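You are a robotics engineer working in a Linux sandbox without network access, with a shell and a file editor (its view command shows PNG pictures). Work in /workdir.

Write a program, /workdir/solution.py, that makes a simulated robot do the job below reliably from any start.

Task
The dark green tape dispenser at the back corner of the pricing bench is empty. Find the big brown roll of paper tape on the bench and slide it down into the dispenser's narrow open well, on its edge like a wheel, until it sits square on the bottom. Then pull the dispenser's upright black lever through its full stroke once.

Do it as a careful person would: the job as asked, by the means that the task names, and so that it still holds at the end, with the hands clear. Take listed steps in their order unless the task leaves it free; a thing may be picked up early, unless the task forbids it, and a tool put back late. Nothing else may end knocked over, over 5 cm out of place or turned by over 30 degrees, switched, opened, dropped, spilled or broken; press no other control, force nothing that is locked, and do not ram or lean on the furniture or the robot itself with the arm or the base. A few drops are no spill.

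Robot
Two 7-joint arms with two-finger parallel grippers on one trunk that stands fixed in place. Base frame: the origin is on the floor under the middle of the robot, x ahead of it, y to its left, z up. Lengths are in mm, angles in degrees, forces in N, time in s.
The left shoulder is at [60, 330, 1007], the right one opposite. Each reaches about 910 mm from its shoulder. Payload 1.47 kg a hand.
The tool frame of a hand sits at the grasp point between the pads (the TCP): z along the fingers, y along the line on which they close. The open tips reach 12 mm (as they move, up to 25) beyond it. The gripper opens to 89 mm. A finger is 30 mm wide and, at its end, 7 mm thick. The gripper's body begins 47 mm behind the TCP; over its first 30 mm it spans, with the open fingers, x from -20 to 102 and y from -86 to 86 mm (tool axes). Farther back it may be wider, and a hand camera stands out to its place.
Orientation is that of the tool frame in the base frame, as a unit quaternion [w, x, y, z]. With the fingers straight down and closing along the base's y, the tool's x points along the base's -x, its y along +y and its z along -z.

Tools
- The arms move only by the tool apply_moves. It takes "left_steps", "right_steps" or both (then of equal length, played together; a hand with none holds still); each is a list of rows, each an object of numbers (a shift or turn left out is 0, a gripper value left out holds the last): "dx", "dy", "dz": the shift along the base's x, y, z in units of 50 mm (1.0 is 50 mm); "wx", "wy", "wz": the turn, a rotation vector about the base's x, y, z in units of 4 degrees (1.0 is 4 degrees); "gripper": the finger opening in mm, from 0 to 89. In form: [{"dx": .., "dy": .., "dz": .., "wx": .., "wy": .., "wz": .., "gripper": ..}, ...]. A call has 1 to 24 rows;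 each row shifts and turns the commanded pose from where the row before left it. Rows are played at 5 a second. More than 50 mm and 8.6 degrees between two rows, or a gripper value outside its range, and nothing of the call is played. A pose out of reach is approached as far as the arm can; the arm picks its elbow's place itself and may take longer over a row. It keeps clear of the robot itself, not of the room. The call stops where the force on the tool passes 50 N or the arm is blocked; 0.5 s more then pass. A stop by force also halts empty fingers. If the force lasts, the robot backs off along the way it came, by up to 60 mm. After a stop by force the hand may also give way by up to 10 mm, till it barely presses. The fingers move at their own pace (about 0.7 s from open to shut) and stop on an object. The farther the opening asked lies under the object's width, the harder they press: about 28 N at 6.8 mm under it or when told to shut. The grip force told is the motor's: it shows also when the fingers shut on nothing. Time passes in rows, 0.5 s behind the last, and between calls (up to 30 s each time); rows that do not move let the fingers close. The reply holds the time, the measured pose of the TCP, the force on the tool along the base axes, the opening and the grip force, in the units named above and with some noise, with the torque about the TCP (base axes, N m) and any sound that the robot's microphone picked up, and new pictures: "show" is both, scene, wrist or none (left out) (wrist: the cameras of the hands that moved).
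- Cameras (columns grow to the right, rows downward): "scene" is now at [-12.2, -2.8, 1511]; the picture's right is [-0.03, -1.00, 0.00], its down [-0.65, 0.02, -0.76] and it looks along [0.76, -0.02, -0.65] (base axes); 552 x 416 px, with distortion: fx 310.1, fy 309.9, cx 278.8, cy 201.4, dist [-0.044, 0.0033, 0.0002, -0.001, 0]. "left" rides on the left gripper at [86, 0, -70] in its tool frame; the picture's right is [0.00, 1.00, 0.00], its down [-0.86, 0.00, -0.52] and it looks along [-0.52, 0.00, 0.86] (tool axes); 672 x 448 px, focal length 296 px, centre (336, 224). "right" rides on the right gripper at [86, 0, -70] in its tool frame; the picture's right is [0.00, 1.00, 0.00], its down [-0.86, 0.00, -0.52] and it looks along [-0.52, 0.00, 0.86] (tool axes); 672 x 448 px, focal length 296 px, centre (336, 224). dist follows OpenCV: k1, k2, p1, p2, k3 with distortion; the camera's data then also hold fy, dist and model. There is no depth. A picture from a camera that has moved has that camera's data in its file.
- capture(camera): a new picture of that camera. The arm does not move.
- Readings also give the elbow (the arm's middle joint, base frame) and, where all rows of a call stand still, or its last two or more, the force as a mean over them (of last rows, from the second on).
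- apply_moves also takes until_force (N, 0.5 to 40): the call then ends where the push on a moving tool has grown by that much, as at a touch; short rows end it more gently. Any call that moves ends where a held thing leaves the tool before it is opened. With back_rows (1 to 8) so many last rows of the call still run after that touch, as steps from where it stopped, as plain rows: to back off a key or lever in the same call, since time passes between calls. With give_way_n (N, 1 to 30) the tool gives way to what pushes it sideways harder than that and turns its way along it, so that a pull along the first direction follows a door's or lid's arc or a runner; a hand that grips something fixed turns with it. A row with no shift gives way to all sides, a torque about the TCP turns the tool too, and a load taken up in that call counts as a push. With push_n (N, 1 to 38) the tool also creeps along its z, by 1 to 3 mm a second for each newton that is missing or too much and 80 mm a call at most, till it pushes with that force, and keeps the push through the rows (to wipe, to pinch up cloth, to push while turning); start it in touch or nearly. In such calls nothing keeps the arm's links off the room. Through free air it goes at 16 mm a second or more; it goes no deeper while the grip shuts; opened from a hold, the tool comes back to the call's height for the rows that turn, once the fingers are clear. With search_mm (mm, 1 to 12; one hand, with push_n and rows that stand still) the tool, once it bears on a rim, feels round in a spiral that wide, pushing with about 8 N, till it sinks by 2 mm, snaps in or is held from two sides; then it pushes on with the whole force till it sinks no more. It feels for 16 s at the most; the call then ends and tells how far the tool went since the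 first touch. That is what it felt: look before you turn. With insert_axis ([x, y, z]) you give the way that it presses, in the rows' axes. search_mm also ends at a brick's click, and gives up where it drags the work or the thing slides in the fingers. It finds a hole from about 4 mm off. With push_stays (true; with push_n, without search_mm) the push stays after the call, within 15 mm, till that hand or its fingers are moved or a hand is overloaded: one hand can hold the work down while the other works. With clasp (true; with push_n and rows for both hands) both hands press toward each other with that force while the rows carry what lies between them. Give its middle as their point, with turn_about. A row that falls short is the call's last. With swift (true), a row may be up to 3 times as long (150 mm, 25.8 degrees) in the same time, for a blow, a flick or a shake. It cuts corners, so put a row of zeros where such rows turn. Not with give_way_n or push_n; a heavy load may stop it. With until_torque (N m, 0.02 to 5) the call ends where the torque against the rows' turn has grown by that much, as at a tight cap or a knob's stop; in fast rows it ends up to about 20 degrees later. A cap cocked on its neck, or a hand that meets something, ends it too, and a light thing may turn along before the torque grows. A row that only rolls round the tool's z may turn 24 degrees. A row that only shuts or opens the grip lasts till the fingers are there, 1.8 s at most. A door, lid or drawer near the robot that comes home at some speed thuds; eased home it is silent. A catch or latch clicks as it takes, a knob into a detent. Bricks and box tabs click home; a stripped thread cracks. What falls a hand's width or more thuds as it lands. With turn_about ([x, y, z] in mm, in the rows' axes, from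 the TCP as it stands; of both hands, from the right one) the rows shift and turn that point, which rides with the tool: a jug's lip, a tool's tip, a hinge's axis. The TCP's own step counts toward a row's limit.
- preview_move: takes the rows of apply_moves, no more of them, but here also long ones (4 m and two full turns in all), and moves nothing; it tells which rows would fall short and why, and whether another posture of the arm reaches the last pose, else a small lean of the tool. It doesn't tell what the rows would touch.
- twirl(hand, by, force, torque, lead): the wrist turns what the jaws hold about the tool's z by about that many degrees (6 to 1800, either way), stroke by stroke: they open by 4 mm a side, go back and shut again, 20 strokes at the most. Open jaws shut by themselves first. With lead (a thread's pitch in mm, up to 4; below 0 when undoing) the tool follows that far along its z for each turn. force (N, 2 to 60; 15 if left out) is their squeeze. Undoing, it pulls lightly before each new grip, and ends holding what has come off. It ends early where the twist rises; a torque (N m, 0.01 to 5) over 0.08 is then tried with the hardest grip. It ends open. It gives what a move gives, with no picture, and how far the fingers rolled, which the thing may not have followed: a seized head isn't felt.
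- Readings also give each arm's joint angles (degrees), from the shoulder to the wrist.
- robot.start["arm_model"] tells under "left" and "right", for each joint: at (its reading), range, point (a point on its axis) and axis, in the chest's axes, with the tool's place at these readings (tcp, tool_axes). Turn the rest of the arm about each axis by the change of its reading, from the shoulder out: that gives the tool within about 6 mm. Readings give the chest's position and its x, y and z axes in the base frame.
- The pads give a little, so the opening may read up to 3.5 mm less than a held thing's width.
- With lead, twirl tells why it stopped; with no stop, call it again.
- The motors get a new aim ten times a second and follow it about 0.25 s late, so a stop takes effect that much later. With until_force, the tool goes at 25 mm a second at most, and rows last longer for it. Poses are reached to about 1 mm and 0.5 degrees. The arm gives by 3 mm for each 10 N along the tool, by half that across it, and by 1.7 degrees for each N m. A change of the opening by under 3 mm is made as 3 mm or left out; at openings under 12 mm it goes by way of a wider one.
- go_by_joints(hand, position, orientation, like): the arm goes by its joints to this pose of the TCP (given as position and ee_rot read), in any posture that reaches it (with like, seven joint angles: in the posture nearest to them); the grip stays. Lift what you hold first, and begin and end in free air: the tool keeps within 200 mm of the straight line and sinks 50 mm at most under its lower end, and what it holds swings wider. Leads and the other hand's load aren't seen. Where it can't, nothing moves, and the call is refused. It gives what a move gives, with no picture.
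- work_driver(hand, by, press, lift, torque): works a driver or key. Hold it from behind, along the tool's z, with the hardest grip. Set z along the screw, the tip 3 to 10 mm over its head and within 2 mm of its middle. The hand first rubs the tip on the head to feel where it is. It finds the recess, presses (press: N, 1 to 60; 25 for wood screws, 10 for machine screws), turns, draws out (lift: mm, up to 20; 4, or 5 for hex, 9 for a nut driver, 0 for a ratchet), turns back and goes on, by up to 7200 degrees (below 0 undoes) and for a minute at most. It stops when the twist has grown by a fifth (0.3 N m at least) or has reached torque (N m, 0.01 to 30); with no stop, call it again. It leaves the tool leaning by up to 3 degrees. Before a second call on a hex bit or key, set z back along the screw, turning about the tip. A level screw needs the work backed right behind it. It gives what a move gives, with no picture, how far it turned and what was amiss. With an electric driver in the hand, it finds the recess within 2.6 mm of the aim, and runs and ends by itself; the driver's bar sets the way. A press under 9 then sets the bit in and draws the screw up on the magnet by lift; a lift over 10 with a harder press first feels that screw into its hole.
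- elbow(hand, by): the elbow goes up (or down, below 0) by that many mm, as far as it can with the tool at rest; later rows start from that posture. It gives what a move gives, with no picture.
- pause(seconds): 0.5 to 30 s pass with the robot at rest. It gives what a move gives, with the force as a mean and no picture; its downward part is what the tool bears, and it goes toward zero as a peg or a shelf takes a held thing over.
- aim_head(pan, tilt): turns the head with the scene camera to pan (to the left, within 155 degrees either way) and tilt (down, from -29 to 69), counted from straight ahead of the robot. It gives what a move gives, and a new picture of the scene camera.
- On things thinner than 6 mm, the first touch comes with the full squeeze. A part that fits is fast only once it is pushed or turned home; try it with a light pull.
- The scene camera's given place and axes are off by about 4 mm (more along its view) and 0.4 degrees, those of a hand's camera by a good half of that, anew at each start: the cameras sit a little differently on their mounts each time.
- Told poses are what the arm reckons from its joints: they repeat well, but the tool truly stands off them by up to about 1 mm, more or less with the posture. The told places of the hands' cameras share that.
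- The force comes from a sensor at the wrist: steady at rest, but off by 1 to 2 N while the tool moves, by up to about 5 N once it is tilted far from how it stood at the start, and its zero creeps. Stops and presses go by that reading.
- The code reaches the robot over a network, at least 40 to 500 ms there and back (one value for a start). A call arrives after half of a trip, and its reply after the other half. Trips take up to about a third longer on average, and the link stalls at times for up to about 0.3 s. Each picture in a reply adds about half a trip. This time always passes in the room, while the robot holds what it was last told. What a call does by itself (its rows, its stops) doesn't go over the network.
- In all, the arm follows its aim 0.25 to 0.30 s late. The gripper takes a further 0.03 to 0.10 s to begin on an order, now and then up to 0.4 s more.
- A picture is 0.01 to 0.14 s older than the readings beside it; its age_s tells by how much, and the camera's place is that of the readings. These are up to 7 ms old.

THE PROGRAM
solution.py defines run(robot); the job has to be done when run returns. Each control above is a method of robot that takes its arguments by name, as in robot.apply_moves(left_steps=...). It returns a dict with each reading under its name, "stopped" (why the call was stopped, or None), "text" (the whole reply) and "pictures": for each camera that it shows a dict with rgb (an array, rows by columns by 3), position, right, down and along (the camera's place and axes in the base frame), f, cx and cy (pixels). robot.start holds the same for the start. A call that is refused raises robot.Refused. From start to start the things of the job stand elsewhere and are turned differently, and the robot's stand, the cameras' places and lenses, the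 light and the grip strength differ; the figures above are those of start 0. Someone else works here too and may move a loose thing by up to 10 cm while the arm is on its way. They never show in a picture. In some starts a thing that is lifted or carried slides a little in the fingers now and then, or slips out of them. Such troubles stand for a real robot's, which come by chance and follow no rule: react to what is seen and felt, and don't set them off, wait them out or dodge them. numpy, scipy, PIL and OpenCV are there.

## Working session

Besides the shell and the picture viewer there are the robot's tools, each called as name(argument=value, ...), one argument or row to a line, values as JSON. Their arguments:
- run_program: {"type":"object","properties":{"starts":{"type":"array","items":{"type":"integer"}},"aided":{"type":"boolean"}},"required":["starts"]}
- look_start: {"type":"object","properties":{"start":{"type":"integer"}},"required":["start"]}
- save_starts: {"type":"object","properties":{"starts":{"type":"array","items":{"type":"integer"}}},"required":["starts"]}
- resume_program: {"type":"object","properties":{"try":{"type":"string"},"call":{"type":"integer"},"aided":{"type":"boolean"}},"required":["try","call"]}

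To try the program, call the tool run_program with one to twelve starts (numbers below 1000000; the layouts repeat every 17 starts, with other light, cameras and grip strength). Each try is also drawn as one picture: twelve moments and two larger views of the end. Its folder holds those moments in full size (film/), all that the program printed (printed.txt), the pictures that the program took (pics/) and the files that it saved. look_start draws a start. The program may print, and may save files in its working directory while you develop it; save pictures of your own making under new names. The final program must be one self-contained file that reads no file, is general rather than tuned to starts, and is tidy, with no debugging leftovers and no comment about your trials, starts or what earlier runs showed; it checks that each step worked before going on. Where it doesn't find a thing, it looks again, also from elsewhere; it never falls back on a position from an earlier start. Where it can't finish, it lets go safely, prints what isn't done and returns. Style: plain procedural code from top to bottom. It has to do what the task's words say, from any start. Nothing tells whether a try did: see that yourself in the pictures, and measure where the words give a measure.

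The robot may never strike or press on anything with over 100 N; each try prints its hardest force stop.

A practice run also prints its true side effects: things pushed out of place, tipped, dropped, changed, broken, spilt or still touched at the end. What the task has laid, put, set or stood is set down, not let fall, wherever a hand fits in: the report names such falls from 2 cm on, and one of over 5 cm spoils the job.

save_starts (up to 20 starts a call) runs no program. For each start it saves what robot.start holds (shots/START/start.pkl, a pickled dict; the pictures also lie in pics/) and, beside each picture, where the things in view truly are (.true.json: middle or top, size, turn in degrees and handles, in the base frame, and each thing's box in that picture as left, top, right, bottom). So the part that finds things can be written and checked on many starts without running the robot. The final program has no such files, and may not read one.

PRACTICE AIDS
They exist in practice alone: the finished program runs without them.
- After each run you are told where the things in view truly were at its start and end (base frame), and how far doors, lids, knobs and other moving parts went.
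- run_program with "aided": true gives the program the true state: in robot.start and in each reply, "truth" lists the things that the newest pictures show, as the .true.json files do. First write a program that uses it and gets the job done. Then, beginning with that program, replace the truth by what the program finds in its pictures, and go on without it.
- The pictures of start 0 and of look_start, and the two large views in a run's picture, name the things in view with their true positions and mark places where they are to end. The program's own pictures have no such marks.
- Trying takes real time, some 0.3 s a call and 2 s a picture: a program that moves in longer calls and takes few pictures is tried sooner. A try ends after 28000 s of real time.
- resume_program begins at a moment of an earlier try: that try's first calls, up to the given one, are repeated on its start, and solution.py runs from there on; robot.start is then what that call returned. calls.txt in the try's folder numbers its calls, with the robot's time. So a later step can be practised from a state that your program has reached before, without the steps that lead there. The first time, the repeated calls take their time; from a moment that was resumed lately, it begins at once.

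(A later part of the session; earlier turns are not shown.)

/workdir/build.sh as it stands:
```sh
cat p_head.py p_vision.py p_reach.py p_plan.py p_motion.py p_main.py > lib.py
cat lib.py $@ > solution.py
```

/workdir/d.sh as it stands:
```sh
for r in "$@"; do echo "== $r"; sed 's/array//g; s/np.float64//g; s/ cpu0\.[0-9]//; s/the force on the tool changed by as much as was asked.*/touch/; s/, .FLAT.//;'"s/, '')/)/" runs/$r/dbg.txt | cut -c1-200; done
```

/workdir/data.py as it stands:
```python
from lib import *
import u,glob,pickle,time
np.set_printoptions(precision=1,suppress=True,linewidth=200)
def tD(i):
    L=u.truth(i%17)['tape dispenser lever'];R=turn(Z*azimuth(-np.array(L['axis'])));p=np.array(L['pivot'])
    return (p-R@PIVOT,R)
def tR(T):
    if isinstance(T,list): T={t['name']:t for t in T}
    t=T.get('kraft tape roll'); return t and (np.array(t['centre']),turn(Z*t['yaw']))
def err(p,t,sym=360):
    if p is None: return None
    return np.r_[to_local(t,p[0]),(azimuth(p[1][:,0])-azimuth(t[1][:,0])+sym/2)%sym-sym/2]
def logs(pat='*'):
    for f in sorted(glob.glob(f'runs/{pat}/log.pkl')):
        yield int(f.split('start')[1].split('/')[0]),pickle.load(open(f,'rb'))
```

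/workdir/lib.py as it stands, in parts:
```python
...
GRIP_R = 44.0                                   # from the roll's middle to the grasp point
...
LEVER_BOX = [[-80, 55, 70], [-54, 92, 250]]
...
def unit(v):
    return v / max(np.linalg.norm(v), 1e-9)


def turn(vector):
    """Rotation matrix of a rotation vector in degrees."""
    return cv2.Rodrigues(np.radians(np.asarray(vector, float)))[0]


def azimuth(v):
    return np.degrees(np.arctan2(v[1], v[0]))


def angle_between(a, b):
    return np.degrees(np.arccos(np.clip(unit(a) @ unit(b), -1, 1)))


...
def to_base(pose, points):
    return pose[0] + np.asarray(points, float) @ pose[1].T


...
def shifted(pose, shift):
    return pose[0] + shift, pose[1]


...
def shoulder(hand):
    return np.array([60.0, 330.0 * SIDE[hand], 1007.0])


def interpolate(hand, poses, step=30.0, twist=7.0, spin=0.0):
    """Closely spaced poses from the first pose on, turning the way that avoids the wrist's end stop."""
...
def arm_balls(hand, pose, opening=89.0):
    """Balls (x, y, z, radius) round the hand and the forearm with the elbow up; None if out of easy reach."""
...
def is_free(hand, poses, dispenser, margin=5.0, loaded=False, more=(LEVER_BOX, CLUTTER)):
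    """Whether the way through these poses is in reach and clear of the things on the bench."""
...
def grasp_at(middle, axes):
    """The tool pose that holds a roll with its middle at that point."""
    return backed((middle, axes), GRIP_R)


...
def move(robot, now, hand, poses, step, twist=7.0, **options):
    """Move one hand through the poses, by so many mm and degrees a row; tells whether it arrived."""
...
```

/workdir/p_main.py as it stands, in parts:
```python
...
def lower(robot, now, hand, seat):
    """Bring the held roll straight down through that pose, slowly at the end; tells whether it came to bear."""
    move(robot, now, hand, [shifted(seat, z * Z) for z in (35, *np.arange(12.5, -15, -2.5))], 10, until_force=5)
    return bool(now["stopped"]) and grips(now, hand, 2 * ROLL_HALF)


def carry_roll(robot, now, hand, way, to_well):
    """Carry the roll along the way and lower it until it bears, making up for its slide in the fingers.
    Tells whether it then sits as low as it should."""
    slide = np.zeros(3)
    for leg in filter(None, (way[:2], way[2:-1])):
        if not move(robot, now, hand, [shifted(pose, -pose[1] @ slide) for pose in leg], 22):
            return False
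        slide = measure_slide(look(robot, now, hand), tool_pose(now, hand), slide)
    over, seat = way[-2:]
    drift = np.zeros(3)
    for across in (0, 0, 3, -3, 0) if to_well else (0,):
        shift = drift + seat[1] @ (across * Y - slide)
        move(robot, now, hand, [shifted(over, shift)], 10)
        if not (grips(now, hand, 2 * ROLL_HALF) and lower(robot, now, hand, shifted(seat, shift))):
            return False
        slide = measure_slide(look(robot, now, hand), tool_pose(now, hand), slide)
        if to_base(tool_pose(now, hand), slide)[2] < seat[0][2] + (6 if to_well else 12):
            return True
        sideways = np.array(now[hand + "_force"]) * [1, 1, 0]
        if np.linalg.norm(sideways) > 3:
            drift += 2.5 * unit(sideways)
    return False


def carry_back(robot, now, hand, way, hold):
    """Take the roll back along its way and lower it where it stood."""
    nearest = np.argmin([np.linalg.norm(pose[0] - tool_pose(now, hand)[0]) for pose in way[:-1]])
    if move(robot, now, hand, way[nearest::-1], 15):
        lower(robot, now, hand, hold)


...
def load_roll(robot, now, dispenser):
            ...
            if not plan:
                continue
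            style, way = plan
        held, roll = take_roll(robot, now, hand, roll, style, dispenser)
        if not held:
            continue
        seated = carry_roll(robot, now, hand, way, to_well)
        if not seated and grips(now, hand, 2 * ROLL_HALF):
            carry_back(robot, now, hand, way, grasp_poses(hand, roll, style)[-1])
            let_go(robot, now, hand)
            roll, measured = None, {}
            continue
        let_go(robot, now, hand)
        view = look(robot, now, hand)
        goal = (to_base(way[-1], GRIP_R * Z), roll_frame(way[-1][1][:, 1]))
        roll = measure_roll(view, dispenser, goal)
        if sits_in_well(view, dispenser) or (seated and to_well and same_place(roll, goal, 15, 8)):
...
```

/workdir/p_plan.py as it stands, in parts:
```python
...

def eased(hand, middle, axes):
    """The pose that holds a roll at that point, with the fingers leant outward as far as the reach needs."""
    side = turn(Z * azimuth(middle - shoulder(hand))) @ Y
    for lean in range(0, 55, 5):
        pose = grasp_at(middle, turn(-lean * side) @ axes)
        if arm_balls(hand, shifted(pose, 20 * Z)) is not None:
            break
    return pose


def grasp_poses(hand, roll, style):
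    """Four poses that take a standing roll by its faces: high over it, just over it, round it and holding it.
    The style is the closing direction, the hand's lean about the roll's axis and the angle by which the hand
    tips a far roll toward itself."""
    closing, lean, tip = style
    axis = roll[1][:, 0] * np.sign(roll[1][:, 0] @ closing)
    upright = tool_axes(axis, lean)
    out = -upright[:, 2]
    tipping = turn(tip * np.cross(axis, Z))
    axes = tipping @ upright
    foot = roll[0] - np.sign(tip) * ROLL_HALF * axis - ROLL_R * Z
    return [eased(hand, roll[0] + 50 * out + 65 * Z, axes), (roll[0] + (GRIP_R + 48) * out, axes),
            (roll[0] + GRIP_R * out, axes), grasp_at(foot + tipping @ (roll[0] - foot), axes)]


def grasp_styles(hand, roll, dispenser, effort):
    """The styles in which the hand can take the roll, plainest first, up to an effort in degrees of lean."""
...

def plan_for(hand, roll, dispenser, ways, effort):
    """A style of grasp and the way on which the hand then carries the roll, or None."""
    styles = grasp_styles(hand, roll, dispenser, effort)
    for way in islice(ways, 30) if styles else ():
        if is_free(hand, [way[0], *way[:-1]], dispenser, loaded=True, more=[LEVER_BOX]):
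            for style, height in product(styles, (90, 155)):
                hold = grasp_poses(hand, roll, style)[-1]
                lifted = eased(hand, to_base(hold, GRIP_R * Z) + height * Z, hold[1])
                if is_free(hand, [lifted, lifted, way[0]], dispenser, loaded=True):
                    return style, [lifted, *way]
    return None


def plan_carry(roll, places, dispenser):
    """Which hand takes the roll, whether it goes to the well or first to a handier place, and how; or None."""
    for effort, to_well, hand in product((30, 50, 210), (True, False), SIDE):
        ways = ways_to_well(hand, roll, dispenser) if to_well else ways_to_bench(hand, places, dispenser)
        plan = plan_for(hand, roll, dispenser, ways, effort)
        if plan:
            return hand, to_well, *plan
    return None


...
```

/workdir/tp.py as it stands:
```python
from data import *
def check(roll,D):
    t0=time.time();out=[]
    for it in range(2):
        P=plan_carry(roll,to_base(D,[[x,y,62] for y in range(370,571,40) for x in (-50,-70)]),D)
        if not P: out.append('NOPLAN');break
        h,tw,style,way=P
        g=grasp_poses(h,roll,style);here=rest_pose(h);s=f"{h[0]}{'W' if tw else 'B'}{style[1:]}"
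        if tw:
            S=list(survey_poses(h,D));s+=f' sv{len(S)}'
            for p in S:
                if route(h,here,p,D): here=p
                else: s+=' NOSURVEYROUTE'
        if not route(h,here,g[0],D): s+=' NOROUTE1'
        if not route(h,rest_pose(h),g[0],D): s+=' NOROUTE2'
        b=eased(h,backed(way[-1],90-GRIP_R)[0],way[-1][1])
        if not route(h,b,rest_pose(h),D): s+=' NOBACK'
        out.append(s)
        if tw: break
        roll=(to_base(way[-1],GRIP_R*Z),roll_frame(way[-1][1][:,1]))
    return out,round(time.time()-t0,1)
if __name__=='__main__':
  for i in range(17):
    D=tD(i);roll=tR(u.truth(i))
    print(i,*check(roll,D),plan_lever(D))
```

run_program(
  starts=[26,43,33,50,5,39,21,24,20,31,32,17],
  aided=true,
)

```text
start 26: the program ran to its end; ended at 198 s after 118 calls; force stops 0; side effects: none; picture: runs/008_start26/film.png
truly, at the start (base frame, mm): kraft tape roll middle [700.0, 288.0, 912.0], turned 42.0 degrees; tape dispenser lever middle [508.0, -213.0, 1040.0], turned to -0.0 degrees (shut 0.0, open 60.0)
truly, at the end (base frame, mm): kraft tape roll middle [575.0, -285.0, 923.0], turned 0.0 degrees; tape dispenser lever middle [508.0, -213.0, 1040.0], turned to -0.0 degrees (shut 0.0, open 60.0)
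truly, parts that move: tape dispenser lever turns from 0 (shut) to 60 (open) degrees: -0 at the start, -0 to 60 on the way, -0 at the end; thermometer read key slides from 0 (shut) to 3 (open) mm: -0 at the start, -0 to -0 on the way, -0 at the end; pricing bench fourth bay top drawer slides from 0 (shut) to 336 (open) mm: 0 at the start, 0 to 0 on the way, 0 at the end; tub sealer carriage slides from 0 (shut) to 120 (open) mm: 0 at the start, 0 to 0 on the way, 0 at the end; tub sealer press lever turns from 0 (shut) to 35 (open) degrees: -0 at the start, -0 to -0 on the way, -0 at the end; tub sealer power switch turns from -25 (shut) to 25 (open) degrees: -25 at the start, -25 to -25 on the way, -25 at the end
Done: the roll sits in the well and the lever went through its stroke once.

start 43: the program ran to its end; ended at 154 s after 88 calls; force stops 0; side effects: none; picture: runs/008_start43/film.png
truly, at the start (base frame, mm): kraft tape roll middle [700.0, 288.0, 912.0], turned 42.0 degrees; tape dispenser lever middle [508.0, -213.0, 1040.0], turned to -0.0 degrees (shut 0.0, open 60.0)
truly, at the end (base frame, mm): kraft tape roll middle [575.0, -289.0, 923.0], turned 0.0 degrees; tape dispenser lever middle [508.0, -213.0, 1040.0], turned to -0.0 degrees (shut 0.0, open 60.0)
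truly, parts that move: tape dispenser lever turns from 0 (shut) to 60 (open) degrees: -0 at the start, -0 to 60 on the way, -0 at the end; thermometer read key slides from 0 (shut) to 3 (open) mm: -0 at the start, -0 to -0 on the way, -0 at the end; pricing bench fourth bay top drawer slides from 0 (shut) to 336 (open) mm: 0 at the start, 0 to 0 on the way, 0 at the end; tub sealer press lever turns from 0 (shut) to 35 (open) degrees: -0 at the start, -0 to -0 on the way, -0 at the end; tub sealer carriage slides from 0 (shut) to 120 (open) mm: 0 at the start, 0 to 0 on the way, 0 at the end; tub sealer power switch turns from -25 (shut) to 25 (open) degrees: -25 at the start, -25 to -25 on the way, -25 at the end
Done: the roll sits in the well and the lever went through its stroke once.

start 33: the program ran to its end; ended at 263 s after 123 calls; force stops 0; side effects: none; picture: runs/008_start33/film.png
truly, at the start (base frame, mm): kraft tape roll middle [770.0, 183.0, 912.0], turned -9.0 degrees; tape dispenser lever middle [492.0, -86.0, 1040.0], turned to -0.0 degrees (shut 0.0, open 60.0); tub sealer press lever middle [747.0, -285.0, 1068.0], turned to -0.0 degrees (shut 0.0, open 35.0); tub sealer power switch middle [641.0, -231.0, 871.0], turned to -25.0 degrees (shut -25.0, open 25.0)
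truly, at the end (base frame, mm): kraft tape roll middle [842.0, 155.0, 888.0], turned 41.0 degrees; tape dispenser lever middle [492.0, -86.0, 1040.0], turned to -0.0 degrees (shut 0.0, open 60.0)
truly, parts that move: tape dispenser lever turns from 0 (shut) to 60 (open) degrees: -0 at the start, -0 to -0 on the way, -0 at the end; tub sealer press lever turns from 0 (shut) to 35 (open) degrees: -0 at the start, -0 to -0 on the way, -0 at the end; tub sealer power switch turns from -25 (shut) to 25 (open) degrees: -25 at the start, -25 to -25 on the way, -25 at the end; pricing bench fourth bay top drawer slides from 0 (shut) to 336 (open) mm: 0 at the start, 0 to 0 on the way, 0 at the end; thermometer read key slides from 0 (shut) to 3 (open) mm: -0 at the start, -0 to -0 on the way, -0 at the end; tub sealer carriage slides from 0 (shut) to 120 (open) mm: 0 at the start, 0 to 0 on the way, 0 at the end
Not done: loading the roll and pulling the lever (the roll was not found at a place where a hand can take it).

start 50: the program ran to its end; ended at 166 s after 88 calls; force stops 0; side effects: none; picture: runs/008_start50/film.png
truly, at the start (base frame, mm): kraft tape roll middle [770.0, 183.0, 912.0], turned -9.0 degrees; tape dispenser roll well top [486.0, -186.0, 862.0], turned 135.0 degrees; tape dispenser lever middle [492.0, -86.0, 1040.0], turned to -0.0 degrees (shut 0.0, open 60.0); tub sealer press lever middle [747.0, -285.0, 1068.0], turned to -0.0 degrees (shut 0.0, open 35.0)
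truly, at the end (base frame, mm): kraft tape roll middle [484.0, -189.0, 923.0], turned 135.0 degrees; tape dispenser lever middle [492.0, -86.0, 1040.0], turned to -0.0 degrees (shut 0.0, open 60.0)
truly, parts that move: tape dispenser lever turns from 0 (shut) to 60 (open) degrees: -0 at the start, -0 to 60 on the way, -0 at the end; tub sealer press lever turns from 0 (shut) to 35 (open) degrees: -0 at the start, -0 to -0 on the way, -0 at the end; thermometer read key slides from 0 (shut) to 3 (open) mm: -0 at the start, -0 to -0 on the way, -0 at the end; tub sealer power switch turns from -25 (shut) to 25 (open) degrees: -25 at the start, -25 to -25 on the way, -25 at the end; tub sealer carriage slides from 0 (shut) to 120 (open) mm: 0 at the start, 0 to 0 on the way, 0 at the end
Done: the roll sits in the well and the lever went through its stroke once.

start 5: the program ran to its end; ended at 150 s after 83 calls; force stops 0; side effects: none; picture: runs/008_start5/film.png
truly, at the start (base frame, mm): kraft tape roll middle [546.0, 435.0, 912.0], turned 87.0 degrees; tape dispenser roll well top [425.0, -138.0, 862.0], turned 180.0 degrees; tape dispenser lever middle [358.0, -63.0, 1040.0], turned to -0.0 degrees (shut 0.0, open 60.0); tub sealer press lever middle [680.0, -23.0, 1068.0], turned to -0.0 degrees (shut 0.0, open 35.0); cabbage pickle tub middle [512.0, 260.0, 880.0], turned 180.0 degrees; tub sealer power switch middle [567.0, -60.0, 871.0], turned to -25.0 degrees (shut -25.0, open 25.0); tub sealer carriage middle [680.0, 3.0, 903.0], slid to 0.0 (shut 0.0, open 120.0); radish pickle tub middle [622.0, 260.0, 880.0], turned 180.0 degrees; thermometer read key middle [440.0, 495.0, 881.0], slid to -0.0 (shut 0.0, open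 3.0); infrared thermometer middle [440.0, 477.0, 864.0], turned 180.0 degrees
truly, at the end (base frame, mm): kraft tape roll middle [426.0, -139.0, 924.0], turned -180.0 degrees; tape dispenser lever middle [358.0, -63.0, 1040.0], turned to -0.0 degrees (shut 0.0, open 60.0); thermometer read key middle [440.0, 495.0, 881.0], slid to -0.0 (shut 0.0, open 3.0); infrared thermometer middle [440.0, 477.0, 864.0], turned 180.0 degrees
truly, parts that move: tape dispenser lever turns from 0 (shut) to 60 (open) degrees: -0 at the start, -0 to 60 on the way, -0 at the end; tub sealer press lever turns from 0 (shut) to 35 (open) degrees: -0 at the start, -0 to -0 on the way, -0 at the end; tub sealer power switch turns from -25 (shut) to 25 (open) degrees: -25 at the start, -25 to -25 on the way, -25 at the end; tub sealer carriage slides from 0 (shut) to 120 (open) mm: 0 at the start, 0 to 0 on the way, 0 at the end; thermometer read key slides from 0 (shut) to 3 (open) mm: -0 at the start, -0 to -0 on the way, -0 at the end
Done: the roll sits in the well and the lever went through its stroke once.

start 39: the program ran to its end; ended at 154 s after 67 calls; force stops 0; side effects: none; picture: runs/008_start39/film.png
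truly, at the start (base frame, mm): kraft tape roll middle [546.0, 435.0, 912.0], turned 88.0 degrees; tape dispenser lever middle [358.0, -63.0, 1040.0], turned to -0.0 degrees (shut 0.0, open 60.0); tub sealer press lever middle [680.0, -23.0, 1068.0], turned to -0.0 degrees (shut 0.0, open 35.0); tub sealer power switch middle [567.0, -60.0, 871.0], turned to -25.0 degrees (shut -25.0, open 25.0); cabbage pickle tub middle [512.0, 260.0, 880.0], turned -180.0 degrees
truly, at the end (base frame, mm): kraft tape roll middle [426.0, -142.0, 924.0], turned 180.0 degrees; tape dispenser lever middle [358.0, -63.0, 1040.0], turned to -0.0 degrees (shut 0.0, open 60.0); thermometer read key middle [440.0, 495.0, 881.0], slid to -0.0 (shut 0.0, open 3.0); infrared thermometer middle [440.0, 477.0, 864.0], turned -180.0 degrees
truly, parts that move: tape dispenser lever turns from 0 (shut) to 60 (open) degrees: -0 at the start, -0 to 60 on the way, -0 at the end; tub sealer press lever turns from 0 (shut) to 35 (open) degrees: -0 at the start, -0 to -0 on the way, -0 at the end; tub sealer power switch turns from -25 (shut) to 25 (open) degrees: -25 at the start, -25 to -25 on the way, -25 at the end; thermometer read key slides from 0 (shut) to 3 (open) mm: -0 at the start, -0 to -0 on the way, -0 at the end; tub sealer carriage slides from 0 (shut) to 120 (open) mm: 0 at the start, 0 to 0 on the way, 0 at the end
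Done: the roll sits in the well and the lever went through its stroke once.

start 21: the program ran to its end; ended at 199 s after 102 calls; force stops 0; side effects: none; picture: runs/008_start21/film.png
truly, at the start (base frame, mm): kraft tape roll middle [623.0, 379.0, 912.0], turned -160.0 degrees; tape dispenser lever middle [458.0, -163.0, 1040.0], turned to -0.0 degrees (shut 0.0, open 60.0); tub sealer press lever middle [780.0, -124.0, 1068.0], turned to -0.0 degrees (shut 0.0, open 35.0)
truly, at the end (base frame, mm): kraft tape roll middle [525.0, -238.0, 924.0], turned -180.0 degrees; tape dispenser lever middle [458.0, -163.0, 1040.0], turned to -0.0 degrees (shut 0.0, open 60.0); thermometer read key middle [540.0, 395.0, 881.0], slid to -0.0 (shut 0.0, open 3.0); infrared thermometer middle [540.0, 377.0, 864.0], turned 180.0 degrees
truly, parts that move: tape dispenser lever turns from 0 (shut) to 60 (open) degrees: -0 at the start, -0 to 60 on the way, -0 at the end; tub sealer press lever turns from 0 (shut) to 35 (open) degrees: -0 at the start, -0 to -0 on the way, -0 at the end; thermometer read key slides from 0 (shut) to 3 (open) mm: -0 at the start, -0 to -0 on the way, -0 at the end; pricing bench fourth bay top drawer slides from 0 (shut) to 336 (open) mm: 0 at the start, 0 to 0 on the way, 0 at the end; tub sealer carriage slides from 0 (shut) to 120 (open) mm: 0 at the start, 0 to 0 on the way, 0 at the end; tub sealer power switch turns from -25 (shut) to 25 (open) degrees: -25 at the start, -25 to -25 on the way, -25 at the end
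Done: the roll sits in the well and the lever went through its stroke once.

start 24: the program ran to its end; ended at 177 s after 88 calls; force stops 0; side effects: none; picture: runs/008_start24/film.png
truly, at the start (base frame, mm): kraft tape roll middle [583.0, 348.0, 912.0], turned 93.0 degrees; tape dispenser lever middle [558.0, -63.0, 1040.0], turned to -0.0 degrees (shut 0.0, open 60.0)
truly, at the end (base frame, mm): kraft tape roll middle [624.0, -138.0, 924.0], turned 0.0 degrees; tape dispenser lever middle [558.0, -63.0, 1040.0], turned to -0.0 degrees (shut 0.0, open 60.0)
truly, parts that move: tape dispenser lever turns from 0 (shut) to 60 (open) degrees: -0 at the start, -0 to 60 on the way, -0 at the end; thermometer read key slides from 0 (shut) to 3 (open) mm: -0 at the start, -0 to -0 on the way, -0 at the end; pricing bench fourth bay top drawer slides from 0 (shut) to 336 (open) mm: 0 at the start, 0 to 0 on the way, 0 at the end; tub sealer power switch turns from -25 (shut) to 25 (open) degrees: -25 at the start, -25 to -25 on the way, -25 at the end; tub sealer press lever turns from 0 (shut) to 35 (open) degrees: -0 at the start, -0 to -0 on the way, -0 at the end; tub sealer carriage slides from 0 (shut) to 120 (open) mm: 0 at the start, 0 to 0 on the way, 0 at the end
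Done: the roll sits in the well and the lever went through its stroke once.

start 20: the program ran to its end; ended at 150 s after 70 calls; force stops 0; side effects: none; picture: runs/008_start20/film.png
truly, at the start (base frame, mm): kraft tape roll middle [350.0, 321.0, 911.0], turned -10.0 degrees; tape dispenser lever middle [358.0, -63.0, 1040.0], turned to -0.0 degrees (shut 0.0, open 60.0); cabbage pickle tub middle [535.0, 260.0, 880.0], turned 180.0 degrees; tub sealer press lever middle [680.0, -23.0, 1068.0], turned to -0.0 degrees (shut 0.0, open 35.0)
truly, at the end (base frame, mm): kraft tape roll middle [427.0, -138.0, 923.0], turned 0.0 degrees; tape dispenser lever middle [358.0, -63.0, 1040.0], turned to -0.0 degrees (shut 0.0, open 60.0); thermometer read key middle [440.0, 495.0, 881.0], slid to -0.0 (shut 0.0, open 3.0); infrared thermometer middle [440.0, 477.0, 864.0], turned 180.0 degrees
truly, parts that move: tape dispenser lever turns from 0 (shut) to 60 (open) degrees: -0 at the start, -0 to 60 on the way, -0 at the end; tub sealer press lever turns from 0 (shut) to 35 (open) degrees: -0 at the start, -0 to -0 on the way, -0 at the end; thermometer read key slides from 0 (shut) to 3 (open) mm: -0 at the start, -0 to -0 on the way, -0 at the end; tub sealer power switch turns from -25 (shut) to 25 (open) degrees: -25 at the start, -25 to -25 on the way, -25 at the end; tub sealer carriage slides from 0 (shut) to 120 (open) mm: 0 at the start, 0 to 0 on the way, 0 at the end
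Done: the roll sits in the well and the lever went through its stroke once.

start 31: the program ran to its end; ended at 137 s after 68 calls; force stops 0; side effects: none; picture: runs/008_start31/film.png
truly, at the start (base frame, mm): kraft tape roll middle [399.0, 336.0, 912.0], turned 102.0 degrees; tape dispenser lever middle [408.0, -13.0, 1040.0], turned to -0.0 degrees (shut 0.0, open 60.0); tub sealer press lever middle [730.0, 27.0, 1068.0], turned to -0.0 degrees (shut 0.0, open 35.0); cabbage pickle tub middle [561.0, 310.0, 880.0], turned 180.0 degrees; tub sealer power switch middle [617.0, -10.0, 871.0], turned to -25.0 degrees (shut -25.0, open 25.0)
truly, at the end (base frame, mm): kraft tape roll middle [478.0, -83.0, 924.0], turned 180.0 degrees; tape dispenser lever middle [408.0, -13.0, 1040.0], turned to -0.0 degrees (shut 0.0, open 60.0); thermometer read key middle [490.0, 545.0, 881.0], slid to -0.0 (shut 0.0, open 3.0); infrared thermometer middle [490.0, 527.0, 864.0], turned 180.0 degrees
truly, parts that move: tape dispenser lever turns from 0 (shut) to 60 (open) degrees: -0 at the start, -0 to 60 on the way, -0 at the end; tub sealer press lever turns from 0 (shut) to 35 (open) degrees: -0 at the start, -0 to -0 on the way, -0 at the end; tub sealer power switch turns from -25 (shut) to 25 (open) degrees: -25 at the start, -25 to -25 on the way, -25 at the end; thermometer read key slides from 0 (shut) to 3 (open) mm: -0 at the start, -0 to -0 on the way, -0 at the end; tub sealer carriage slides from 0 (shut) to 120 (open) mm: 0 at the start, 0 to 0 on the way, 0 at the end
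Done: the roll sits in the well and the lever went through its stroke once.

start 32: the program ran to its end; ended at 134 s after 67 calls; force stops 0; side effects: none; picture: runs/008_start32/film.png
truly, at the start (base frame, mm): kraft tape roll middle [398.0, 101.0, 912.0], turned 1.0 degrees; tape dispenser lever middle [408.0, -63.0, 1040.0], turned to -0.0 degrees (shut 0.0, open 60.0)
truly, at the end (base frame, mm): kraft tape roll middle [478.0, -142.0, 924.0], turned 0.0 degrees; tape dispenser lever middle [408.0, -63.0, 1040.0], turned to -0.0 degrees (shut 0.0, open 60.0); thermometer read key middle [490.0, 495.0, 881.0], slid to -0.0 (shut 0.0, open 3.0); infrared thermometer middle [490.0, 477.0, 864.0], turned 180.0 degrees
truly, parts that move: tape dispenser lever turns from 0 (shut) to 60 (open) degrees: -0 at the start, -0 to 60 on the way, -0 at the end; thermometer read key slides from 0 (shut) to 3 (open) mm: -0 at the start, -0 to -0 on the way, -0 at the end; tub sealer press lever turns from 0 (shut) to 35 (open) degrees: -0 at the start, -0 to -0 on the way, -0 at the end; tub sealer power switch turns from -25 (shut) to 25 (open) degrees: -25 at the start, -25 to -25 on the way, -25 at the end; tub sealer carriage slides from 0 (shut) to 120 (open) mm: 0 at the start, 0 to 0 on the way, 0 at the end
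Done: the roll sits in the well and the lever went through its stroke once.

start 17: the program ran to its end; ended at 146 s after 70 calls; force stops 0; side effects: none; picture: runs/008_start17/film.png
truly, at the start (base frame, mm): kraft tape roll middle [498.0, 255.0, 912.0], turned 10.0 degrees; tape dispenser lever middle [508.0, -213.0, 1040.0], turned to -0.0 degrees (shut 0.0, open 60.0)
truly, at the end (base frame, mm): kraft tape roll middle [574.0, -289.0, 923.0], turned -180.0 degrees; tape dispenser lever middle [508.0, -213.0, 1040.0], turned to -0.0 degrees (shut 0.0, open 60.0)
truly, parts that move: tape dispenser lever turns from 0 (shut) to 60 (open) degrees: -0 at the start, -0 to 60 on the way, -0 at the end; thermometer read key slides from 0 (shut) to 3 (open) mm: -0 at the start, -0 to -0 on the way, -0 at the end; tub sealer press lever turns from 0 (shut) to 35 (open) degrees: -0 at the start, -0 to -0 on the way, -0 at the end; tub sealer carriage slides from 0 (shut) to 120 (open) mm: 0 at the start, 0 to 0 on the way, 0 at the end; tub sealer power switch turns from -25 (shut) to 25 (open) degrees: -25 at the start, -25 to -25 on the way, -25 at the end; pricing bench fourth bay top drawer slides from 0 (shut) to 336 (open) mm: 0 at the start, 0 to 0 on the way, 0 at the end
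Done: the roll sits in the well and the lever went through its stroke once.
```

```bash
cd /workdir && cat > e.sh <<'E'
for r in runs/$1_*; do sh d.sh $(basename $r) | grep -E '==|!|plan_carry|FAILED|None|carry_roll False' | sed 's/stopped in row//; s/; the commanded.*//; s/plan_carry/P/' | cut -c1-130 | tr '\n' ';'; echo; done
E
sh e.sh 008
```

```text
== 008_start17;23.1 P right True (-20, 0);
== 008_start20;19.5 P left True (0, 0);45.0 P left True (0, 0);
== 008_start21;23.3 P left False (0, 0);   ! 43.1 left [621.3, 375.6, 1037.1] [0.2, -0.1, -0.5] 0.0 [' 5 (left hand): the held thing left the tool;43.1 carry_roll False 0.0;51.1 P left False (0, 0);88.9 P right True (0, 0);
== 008_start24;21.9 P left False (0, 0);61.6 P right True (-30, 0);
== 008_start26;18.1 P left False (0, 0);   ! 35.4 left [689.3, 276.9, 1046.6] [-0.2, 0.5, 0.1] 0.0 [' 6 (left hand): the held thing left the tool;35.4 carry_roll False 0.0;42.3 P left False (0, 0);75.0 P right True (0, 0);   ! 109.3 right [534.7, 70.9, 1044.0] [-0.4, -0.1, -0.1] 0.0 [' 6 (right hand): the held thing left the tool;109.3 carry_roll False 0.0;116.0 P right True (0, 0);
== 008_start31;21.4 P left True (0, 0);
== 008_start32;21.7 P left True (0, 0);
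== 008_start33;18.7 P left False (-10, 11);26.3 P left False (0, 17);   ! 46.0 left [731.3, 172.3, 1045.2] [0.3, -0.2, 0.1] 0.0 [' 8 (left hand): the held thing left the tool;46.0 carry_roll False 0.0;79.4 P left False (60, 0);87.0 P left False (50, 0);110.5 P left False (70, 0);130.8 P left False (-30, 0);152.2 P left False (20, 0);189.4 P left False (50, 0);211.3 P left False (-40, 11);231.8 P left False (-30, 0);251.7 P left False (30, 0);
== 008_start39;23.2 P left True (0, 0);
== 008_start43;20.6 P left False (0, 0);56.2 P right True (0, 0);
== 008_start5;20.3 P left True (0, 0);   ! 54.0 left [546.7, 437.3, 1037.2] [0.1, 0.2, -0.5] 3.1 [' 5 (left hand): the held thing left the tool;54.0 carry_roll False 3.1;60.5 P left True (0, 0);
== 008_start50;21.1 P left False (0, 17);59.5 P right True (-30, 0);
```

View /workdir/runs/008_start33/film.png

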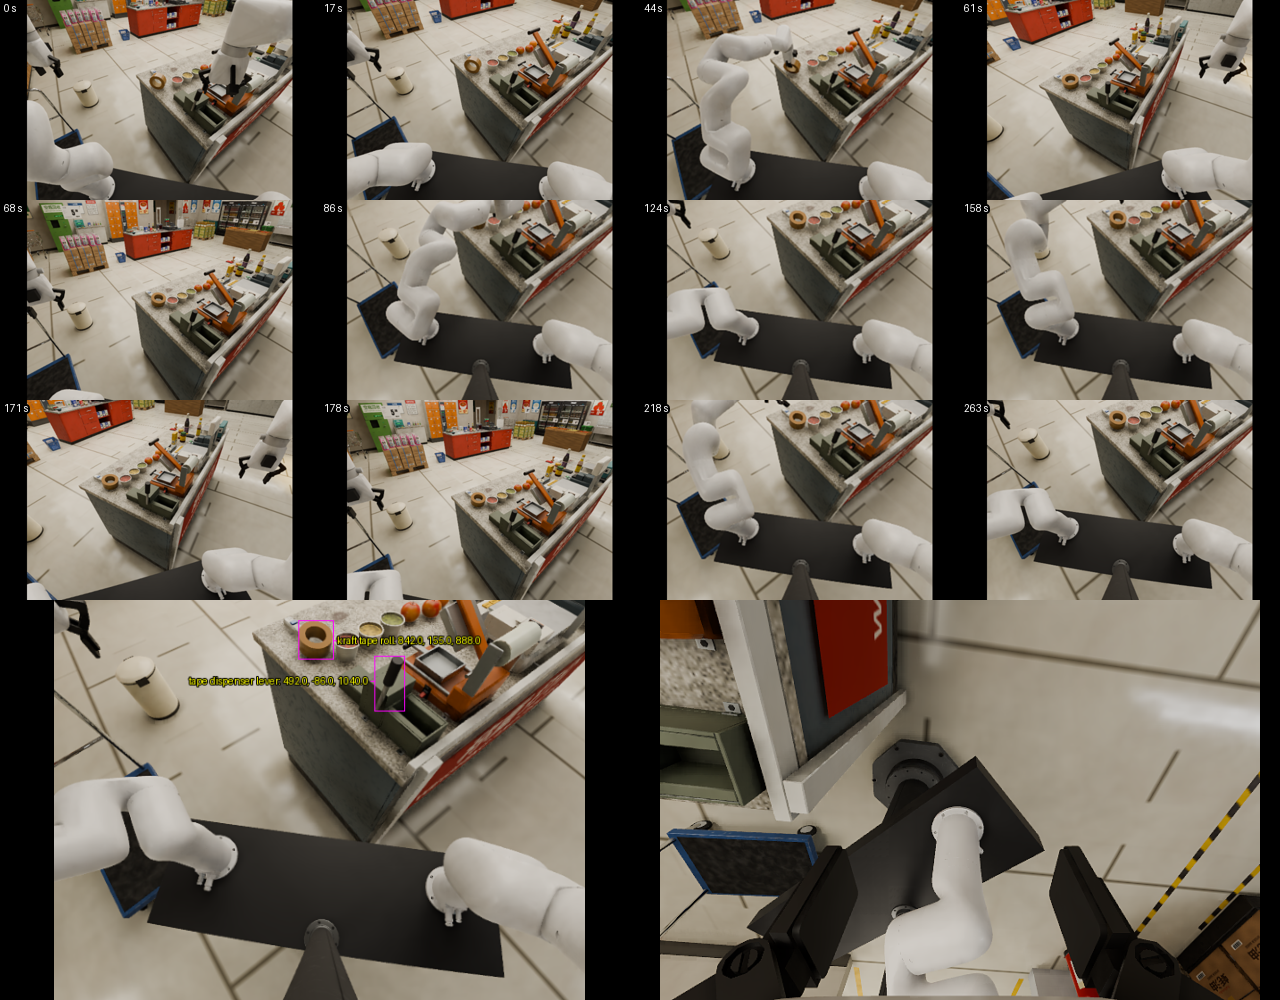

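```bash
cd /workdir && sh d.sh 008_start33 | sed -n '7,24p' | cut -c1-150; for s in 21 26 5; do sh d.sh 008_start$s | grep -A2 -B2 'left the tool' | grep measure_roll | cut -c1-110; done
```

```text
26.3 plan_carry left False (0, 17)
30.8 measure_roll (([769.1, 184.3, 912. ]), (171.3)) true (([770., 183., 912.]), -9.0, 0)
34.4 measure_roll (([769.2, 183.9, 912. ]), (171.3)) true (([770., 183., 912.]), -9.0, 0)
43.9 take_roll True 49.6 27.9
   ! 46.0 left [731.3, 172.3, 1045.2] [0.3, -0.2, 0.1] 0.0 ['stopped in row 8 (left hand): the held thing left the tool; the commanded pose is now the
46.0 carry_roll False 0.0
53.0 measure_roll (([849.2, 155.1, 875. ]), (0.0)) true (([842., 155., 888.]), 41.0, 82)
53.0 sits_in_well False
60.4 find_roll (([859.8, 161.5, 875. ]), (0.0)) true (([842., 155., 888.]), 41.0, 82)
64.3 find_roll (([859.9, 161.6, 875. ]), (0.0)) true (([842., 155., 888.]), 41.0, 82)
67.8 find_roll (([860.7, 161.6, 875. ]), (0.0)) true (([842., 155., 888.]), 41.0, 82)
71.5 find_roll (([850.2, 159.9, 875. ]), (0.0)) true (([842., 155., 888.]), 41.0, 82)
79.4 plan_carry left False (60, 0)
87.0 measure_roll (([831.4, 152.6, 912. ]), (21.0)) true (([842., 155., 888.]), 41.0, 82)
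87.0 take_roll False 88.8 0.0
87.0 plan_carry left False (50, 0)
95.3 measure_roll (([842. , 156.7, 875. ]), (0.0)) true (([842., 155., 888.]), 41.0, 82)
95.3 take_roll False 88.8 0.1
32.7 measure_roll (([622.6, 380.4, 912. ]), (20.1)) true (([623., 379., 912.]), -160.0, 0)
51.1 measure_roll (([626.3, 373.3, 912. ]), (20.5)) true (([627., 371., 912.]), -160.0, 7)
26.6 measure_roll (([696.9, 287.4, 912. ]), (42.1)) true (([700., 288., 912.]), 42.0, 0)
42.3 measure_roll (([720., 267., 912.]), (41.5)) true (([725., 266., 912.]), 41.0, 31)
100.5 measure_roll (([535.6,  69.8, 911.4]), (0.3)) true (([536.,  70., 912.]), 0.0, 39)
116.0 measure_roll (([534.7,  67.3, 911.4]), (0.8)) true (([535.,  68., 912.]), 1.0, 39)
45.7 measure_roll (([545.6, 435.2, 911.8]), (87.3)) true (([546., 435., 912.]), 87.0, 0)
60.5 measure_roll (([540.3, 436. , 911.8]), (86.7)) true (([541., 436., 912.]), 87.0, 7)
```

```bash
cd /workdir && python - <<'E'
s=open('p_plan.py').read()
a=s.index('def eased');b=s.index('def grasp_poses')
s=s[:a]+'''def eased(hand, middle, axes):
    """The pose that holds a roll at that point, with the fingers leant outward as far as the reach needs:
    about the roll's axis where that helps, which keeps the roll upright."""
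    side = turn(Z * azimuth(middle - shoulder(hand))) @ Y
    axis = axes[:, 1] * np.sign(axes[:, 1] @ side)
    for tilt, lean in product(range(0, 51, 5), range(0, 36, 5)):
        pose = grasp_at(middle, turn(-tilt * side) @ turn(-lean * axis) @ axes)
        if arm_balls(hand, shifted(pose, 20 * Z)) is not None:
            break
    return pose


'''+s[b:]
a=s.index('def plan_for');b=s.index('def plan_carry')
s=s[:a]+'''def lifts(hand, hold):
    """Ways to lift the held roll. A tipped roll is first turned upright, just over the bench."""
    middle, (_, closing, fingers) = to_base(hold, GRIP_R * Z), hold[1].T
    level = unit(np.cross(Z, fingers))
    for height, axis in product((90, 155), [closing] if abs(closing[2]) < 0.05 else [level, -level]):
        axes = np.column_stack([np.cross(axis, fingers), axis, fingers])
        yield [grasp_at(middle + 8 * Z, axes), eased(hand, middle + height * Z, axes)]


def plan_for(hand, roll, dispenser, ways, effort):
    """A style of grasp and the way on which the hand then carries the roll, as upright as it can; or None."""
    styles = grasp_styles(hand, roll, dispenser, effort)
    holds = [grasp_poses(hand, roll, style)[-1] for style in styles]
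    starts = [(style, hold, lift) for style, hold in zip(styles, holds) for lift in lifts(hand, hold)]
    plan, least_tilt = None, 1.0
    for way in islice(ways, 20) if styles else ():
        if not is_free(hand, [way[0], *way[:-1]], dispenser, loaded=True, more=[LEVER_BOX]):
            continue
        for style, hold, lift in starts:
            tilt = max(abs(axes[2, 1]) for _, axes in interpolate(hand, lift + way, 60, 20))
            if (tilt < least_tilt - 0.02 and is_free(hand, [hold, *lift], dispenser, margin=2)
                    and is_free(hand, [lift[-1], lift[-1], way[0]], dispenser, loaded=True)):
                plan, least_tilt = (style, lift + way), tilt
                if tilt < 0.07:
                    return plan
    return plan


'''+s[b:]
open('p_plan.py','w').write(s)
s=open('p_main.py').read()
s=s.replace('(way[:2], way[2:-1])','(way[:-4], way[-4:-1])')
s=s.replace('''    if move(robot, now, hand, way[nearest::-1], 15):
        lower(robot, now, hand, hold)''','''    if move(robot, now, hand, way[max(nearest, 1):0:-1], 15):
        lower(robot, now, hand, shifted(way[0], -10 * Z))''').replace('def carry_back(robot, now, hand, way, hold):','def carry_back(robot, now, hand, way):').replace('carry_back(robot, now, hand, way, grasp_poses(hand, roll, style)[-1])','carry_back(robot, now, hand, way)')
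open('p_main.py','w').write(s)
s=open('tp.py').read()
s=s.replace('''        if tw:
            S=''','''        s+=f" tilt{np.degrees(max(abs(a[2,1]) for _,a in interpolate(h,way))):.0f} {[round(angle_between(p[1][:,2],-Z)) for p in way]}"
        if tw:
            S=''')
open('tp.py','w').write(s)
E
sh build.sh p_dev.py; python tp.py
```

```text
0 ['rW(20, 0) tilt1 [20, 25, 5, 0, 0, 0, 0] sv3'] 0.1 ('right', (-1, 30))
1 ['lW(0, 0) tilt0 [0, 0, 0, 0, 0, 0, 0] sv3'] 0.1 ('right', (1, 30))
2 ['lB(50, 0) tilt3 [50, 55, 30, 30]', 'rW(30, 0) tilt2 [30, 35, 25, 10, 0, 0, 0] sv3'] 1.4 ('left', (-1, 30))
3 ['lW(0, 0) tilt0 [0, 0, 0, 0, 0, 0, 0] sv3'] 0.1 ('right', (1, 30))
4 ['lB(0, 0) tilt0 [0, 0, 0, 0]', 'rW(0, 0) tilt0 [0, 0, 0, 0, 0, 0, 0] sv3'] 0.3 ('right', (-1, 30))
5 ['lW(0, 0) tilt0 [0, 0, 0, 0, 0, 0, 0] sv3'] 0.1 ('right', (1, 30))
6 ['lW(0, 0) tilt0 [0, 0, 0, 0, 0, 0, 0] sv3'] 0.1 ('right', (1, 30))
7 ['lB(0, 0) tilt0 [0, 0, 0, 0]', 'rW(30, 0) tilt4 [30, 35, 33, 30, 15, 0, 0] sv3'] 0.6 ('right', (-1, 30))
8 ['lW(0, 0) tilt0 [0, 0, 0, 0, 0, 0, 0] sv3'] 0.1 ('right', (1, 30))
9 ['lB(0, 0) tilt1 [0, 5, 0, 0]', 'rW(0, 0) tilt0 [0, 0, 5, 0, 0, 0, 0] sv3'] 0.3 ('right', (-1, 30))
10 ['lB(0, 0) tilt2 [0, 5, 0, 0]', 'rW(0, 0) tilt0 [0, 0, 5, 0, 0, 0, 0] sv3'] 0.3 ('right', (-1, 30))
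11 ['lB(10, 0) tilt1 [10, 20, 15, 10]', 'rW(30, 0) tilt2 [30, 35, 20, 5, 0, 0, 0] sv3'] 0.9 ('left', (-1, 30))
12 ['lW(0, 0) tilt0 [0, 0, 0, 0, 0, 0, 0] sv3'] 0.1 ('right', (1, 30))
13 ['lW(0, 0) tilt0 [0, 0, 0, 0, 0, 0, 0] sv3'] 0.1 ('right', (1, 30))
14 ['lW(0, 0) tilt0 [0, 0, 0, 0, 0, 0, 0] sv3'] 0.1 ('right', (1, 30))
15 ['lW(0, 0) tilt0 [0, 0, 0, 5, 0, 0] sv3'] 0.1 ('right', (1, 30))
16 ['lB(0, 17) tilt0 [17, 17, 15, 10]', 'rW(30, 0) tilt2 [30, 35, 20, 5, 0, 0, 0] sv3'] 2.2 ('left', (-1, 30))
```

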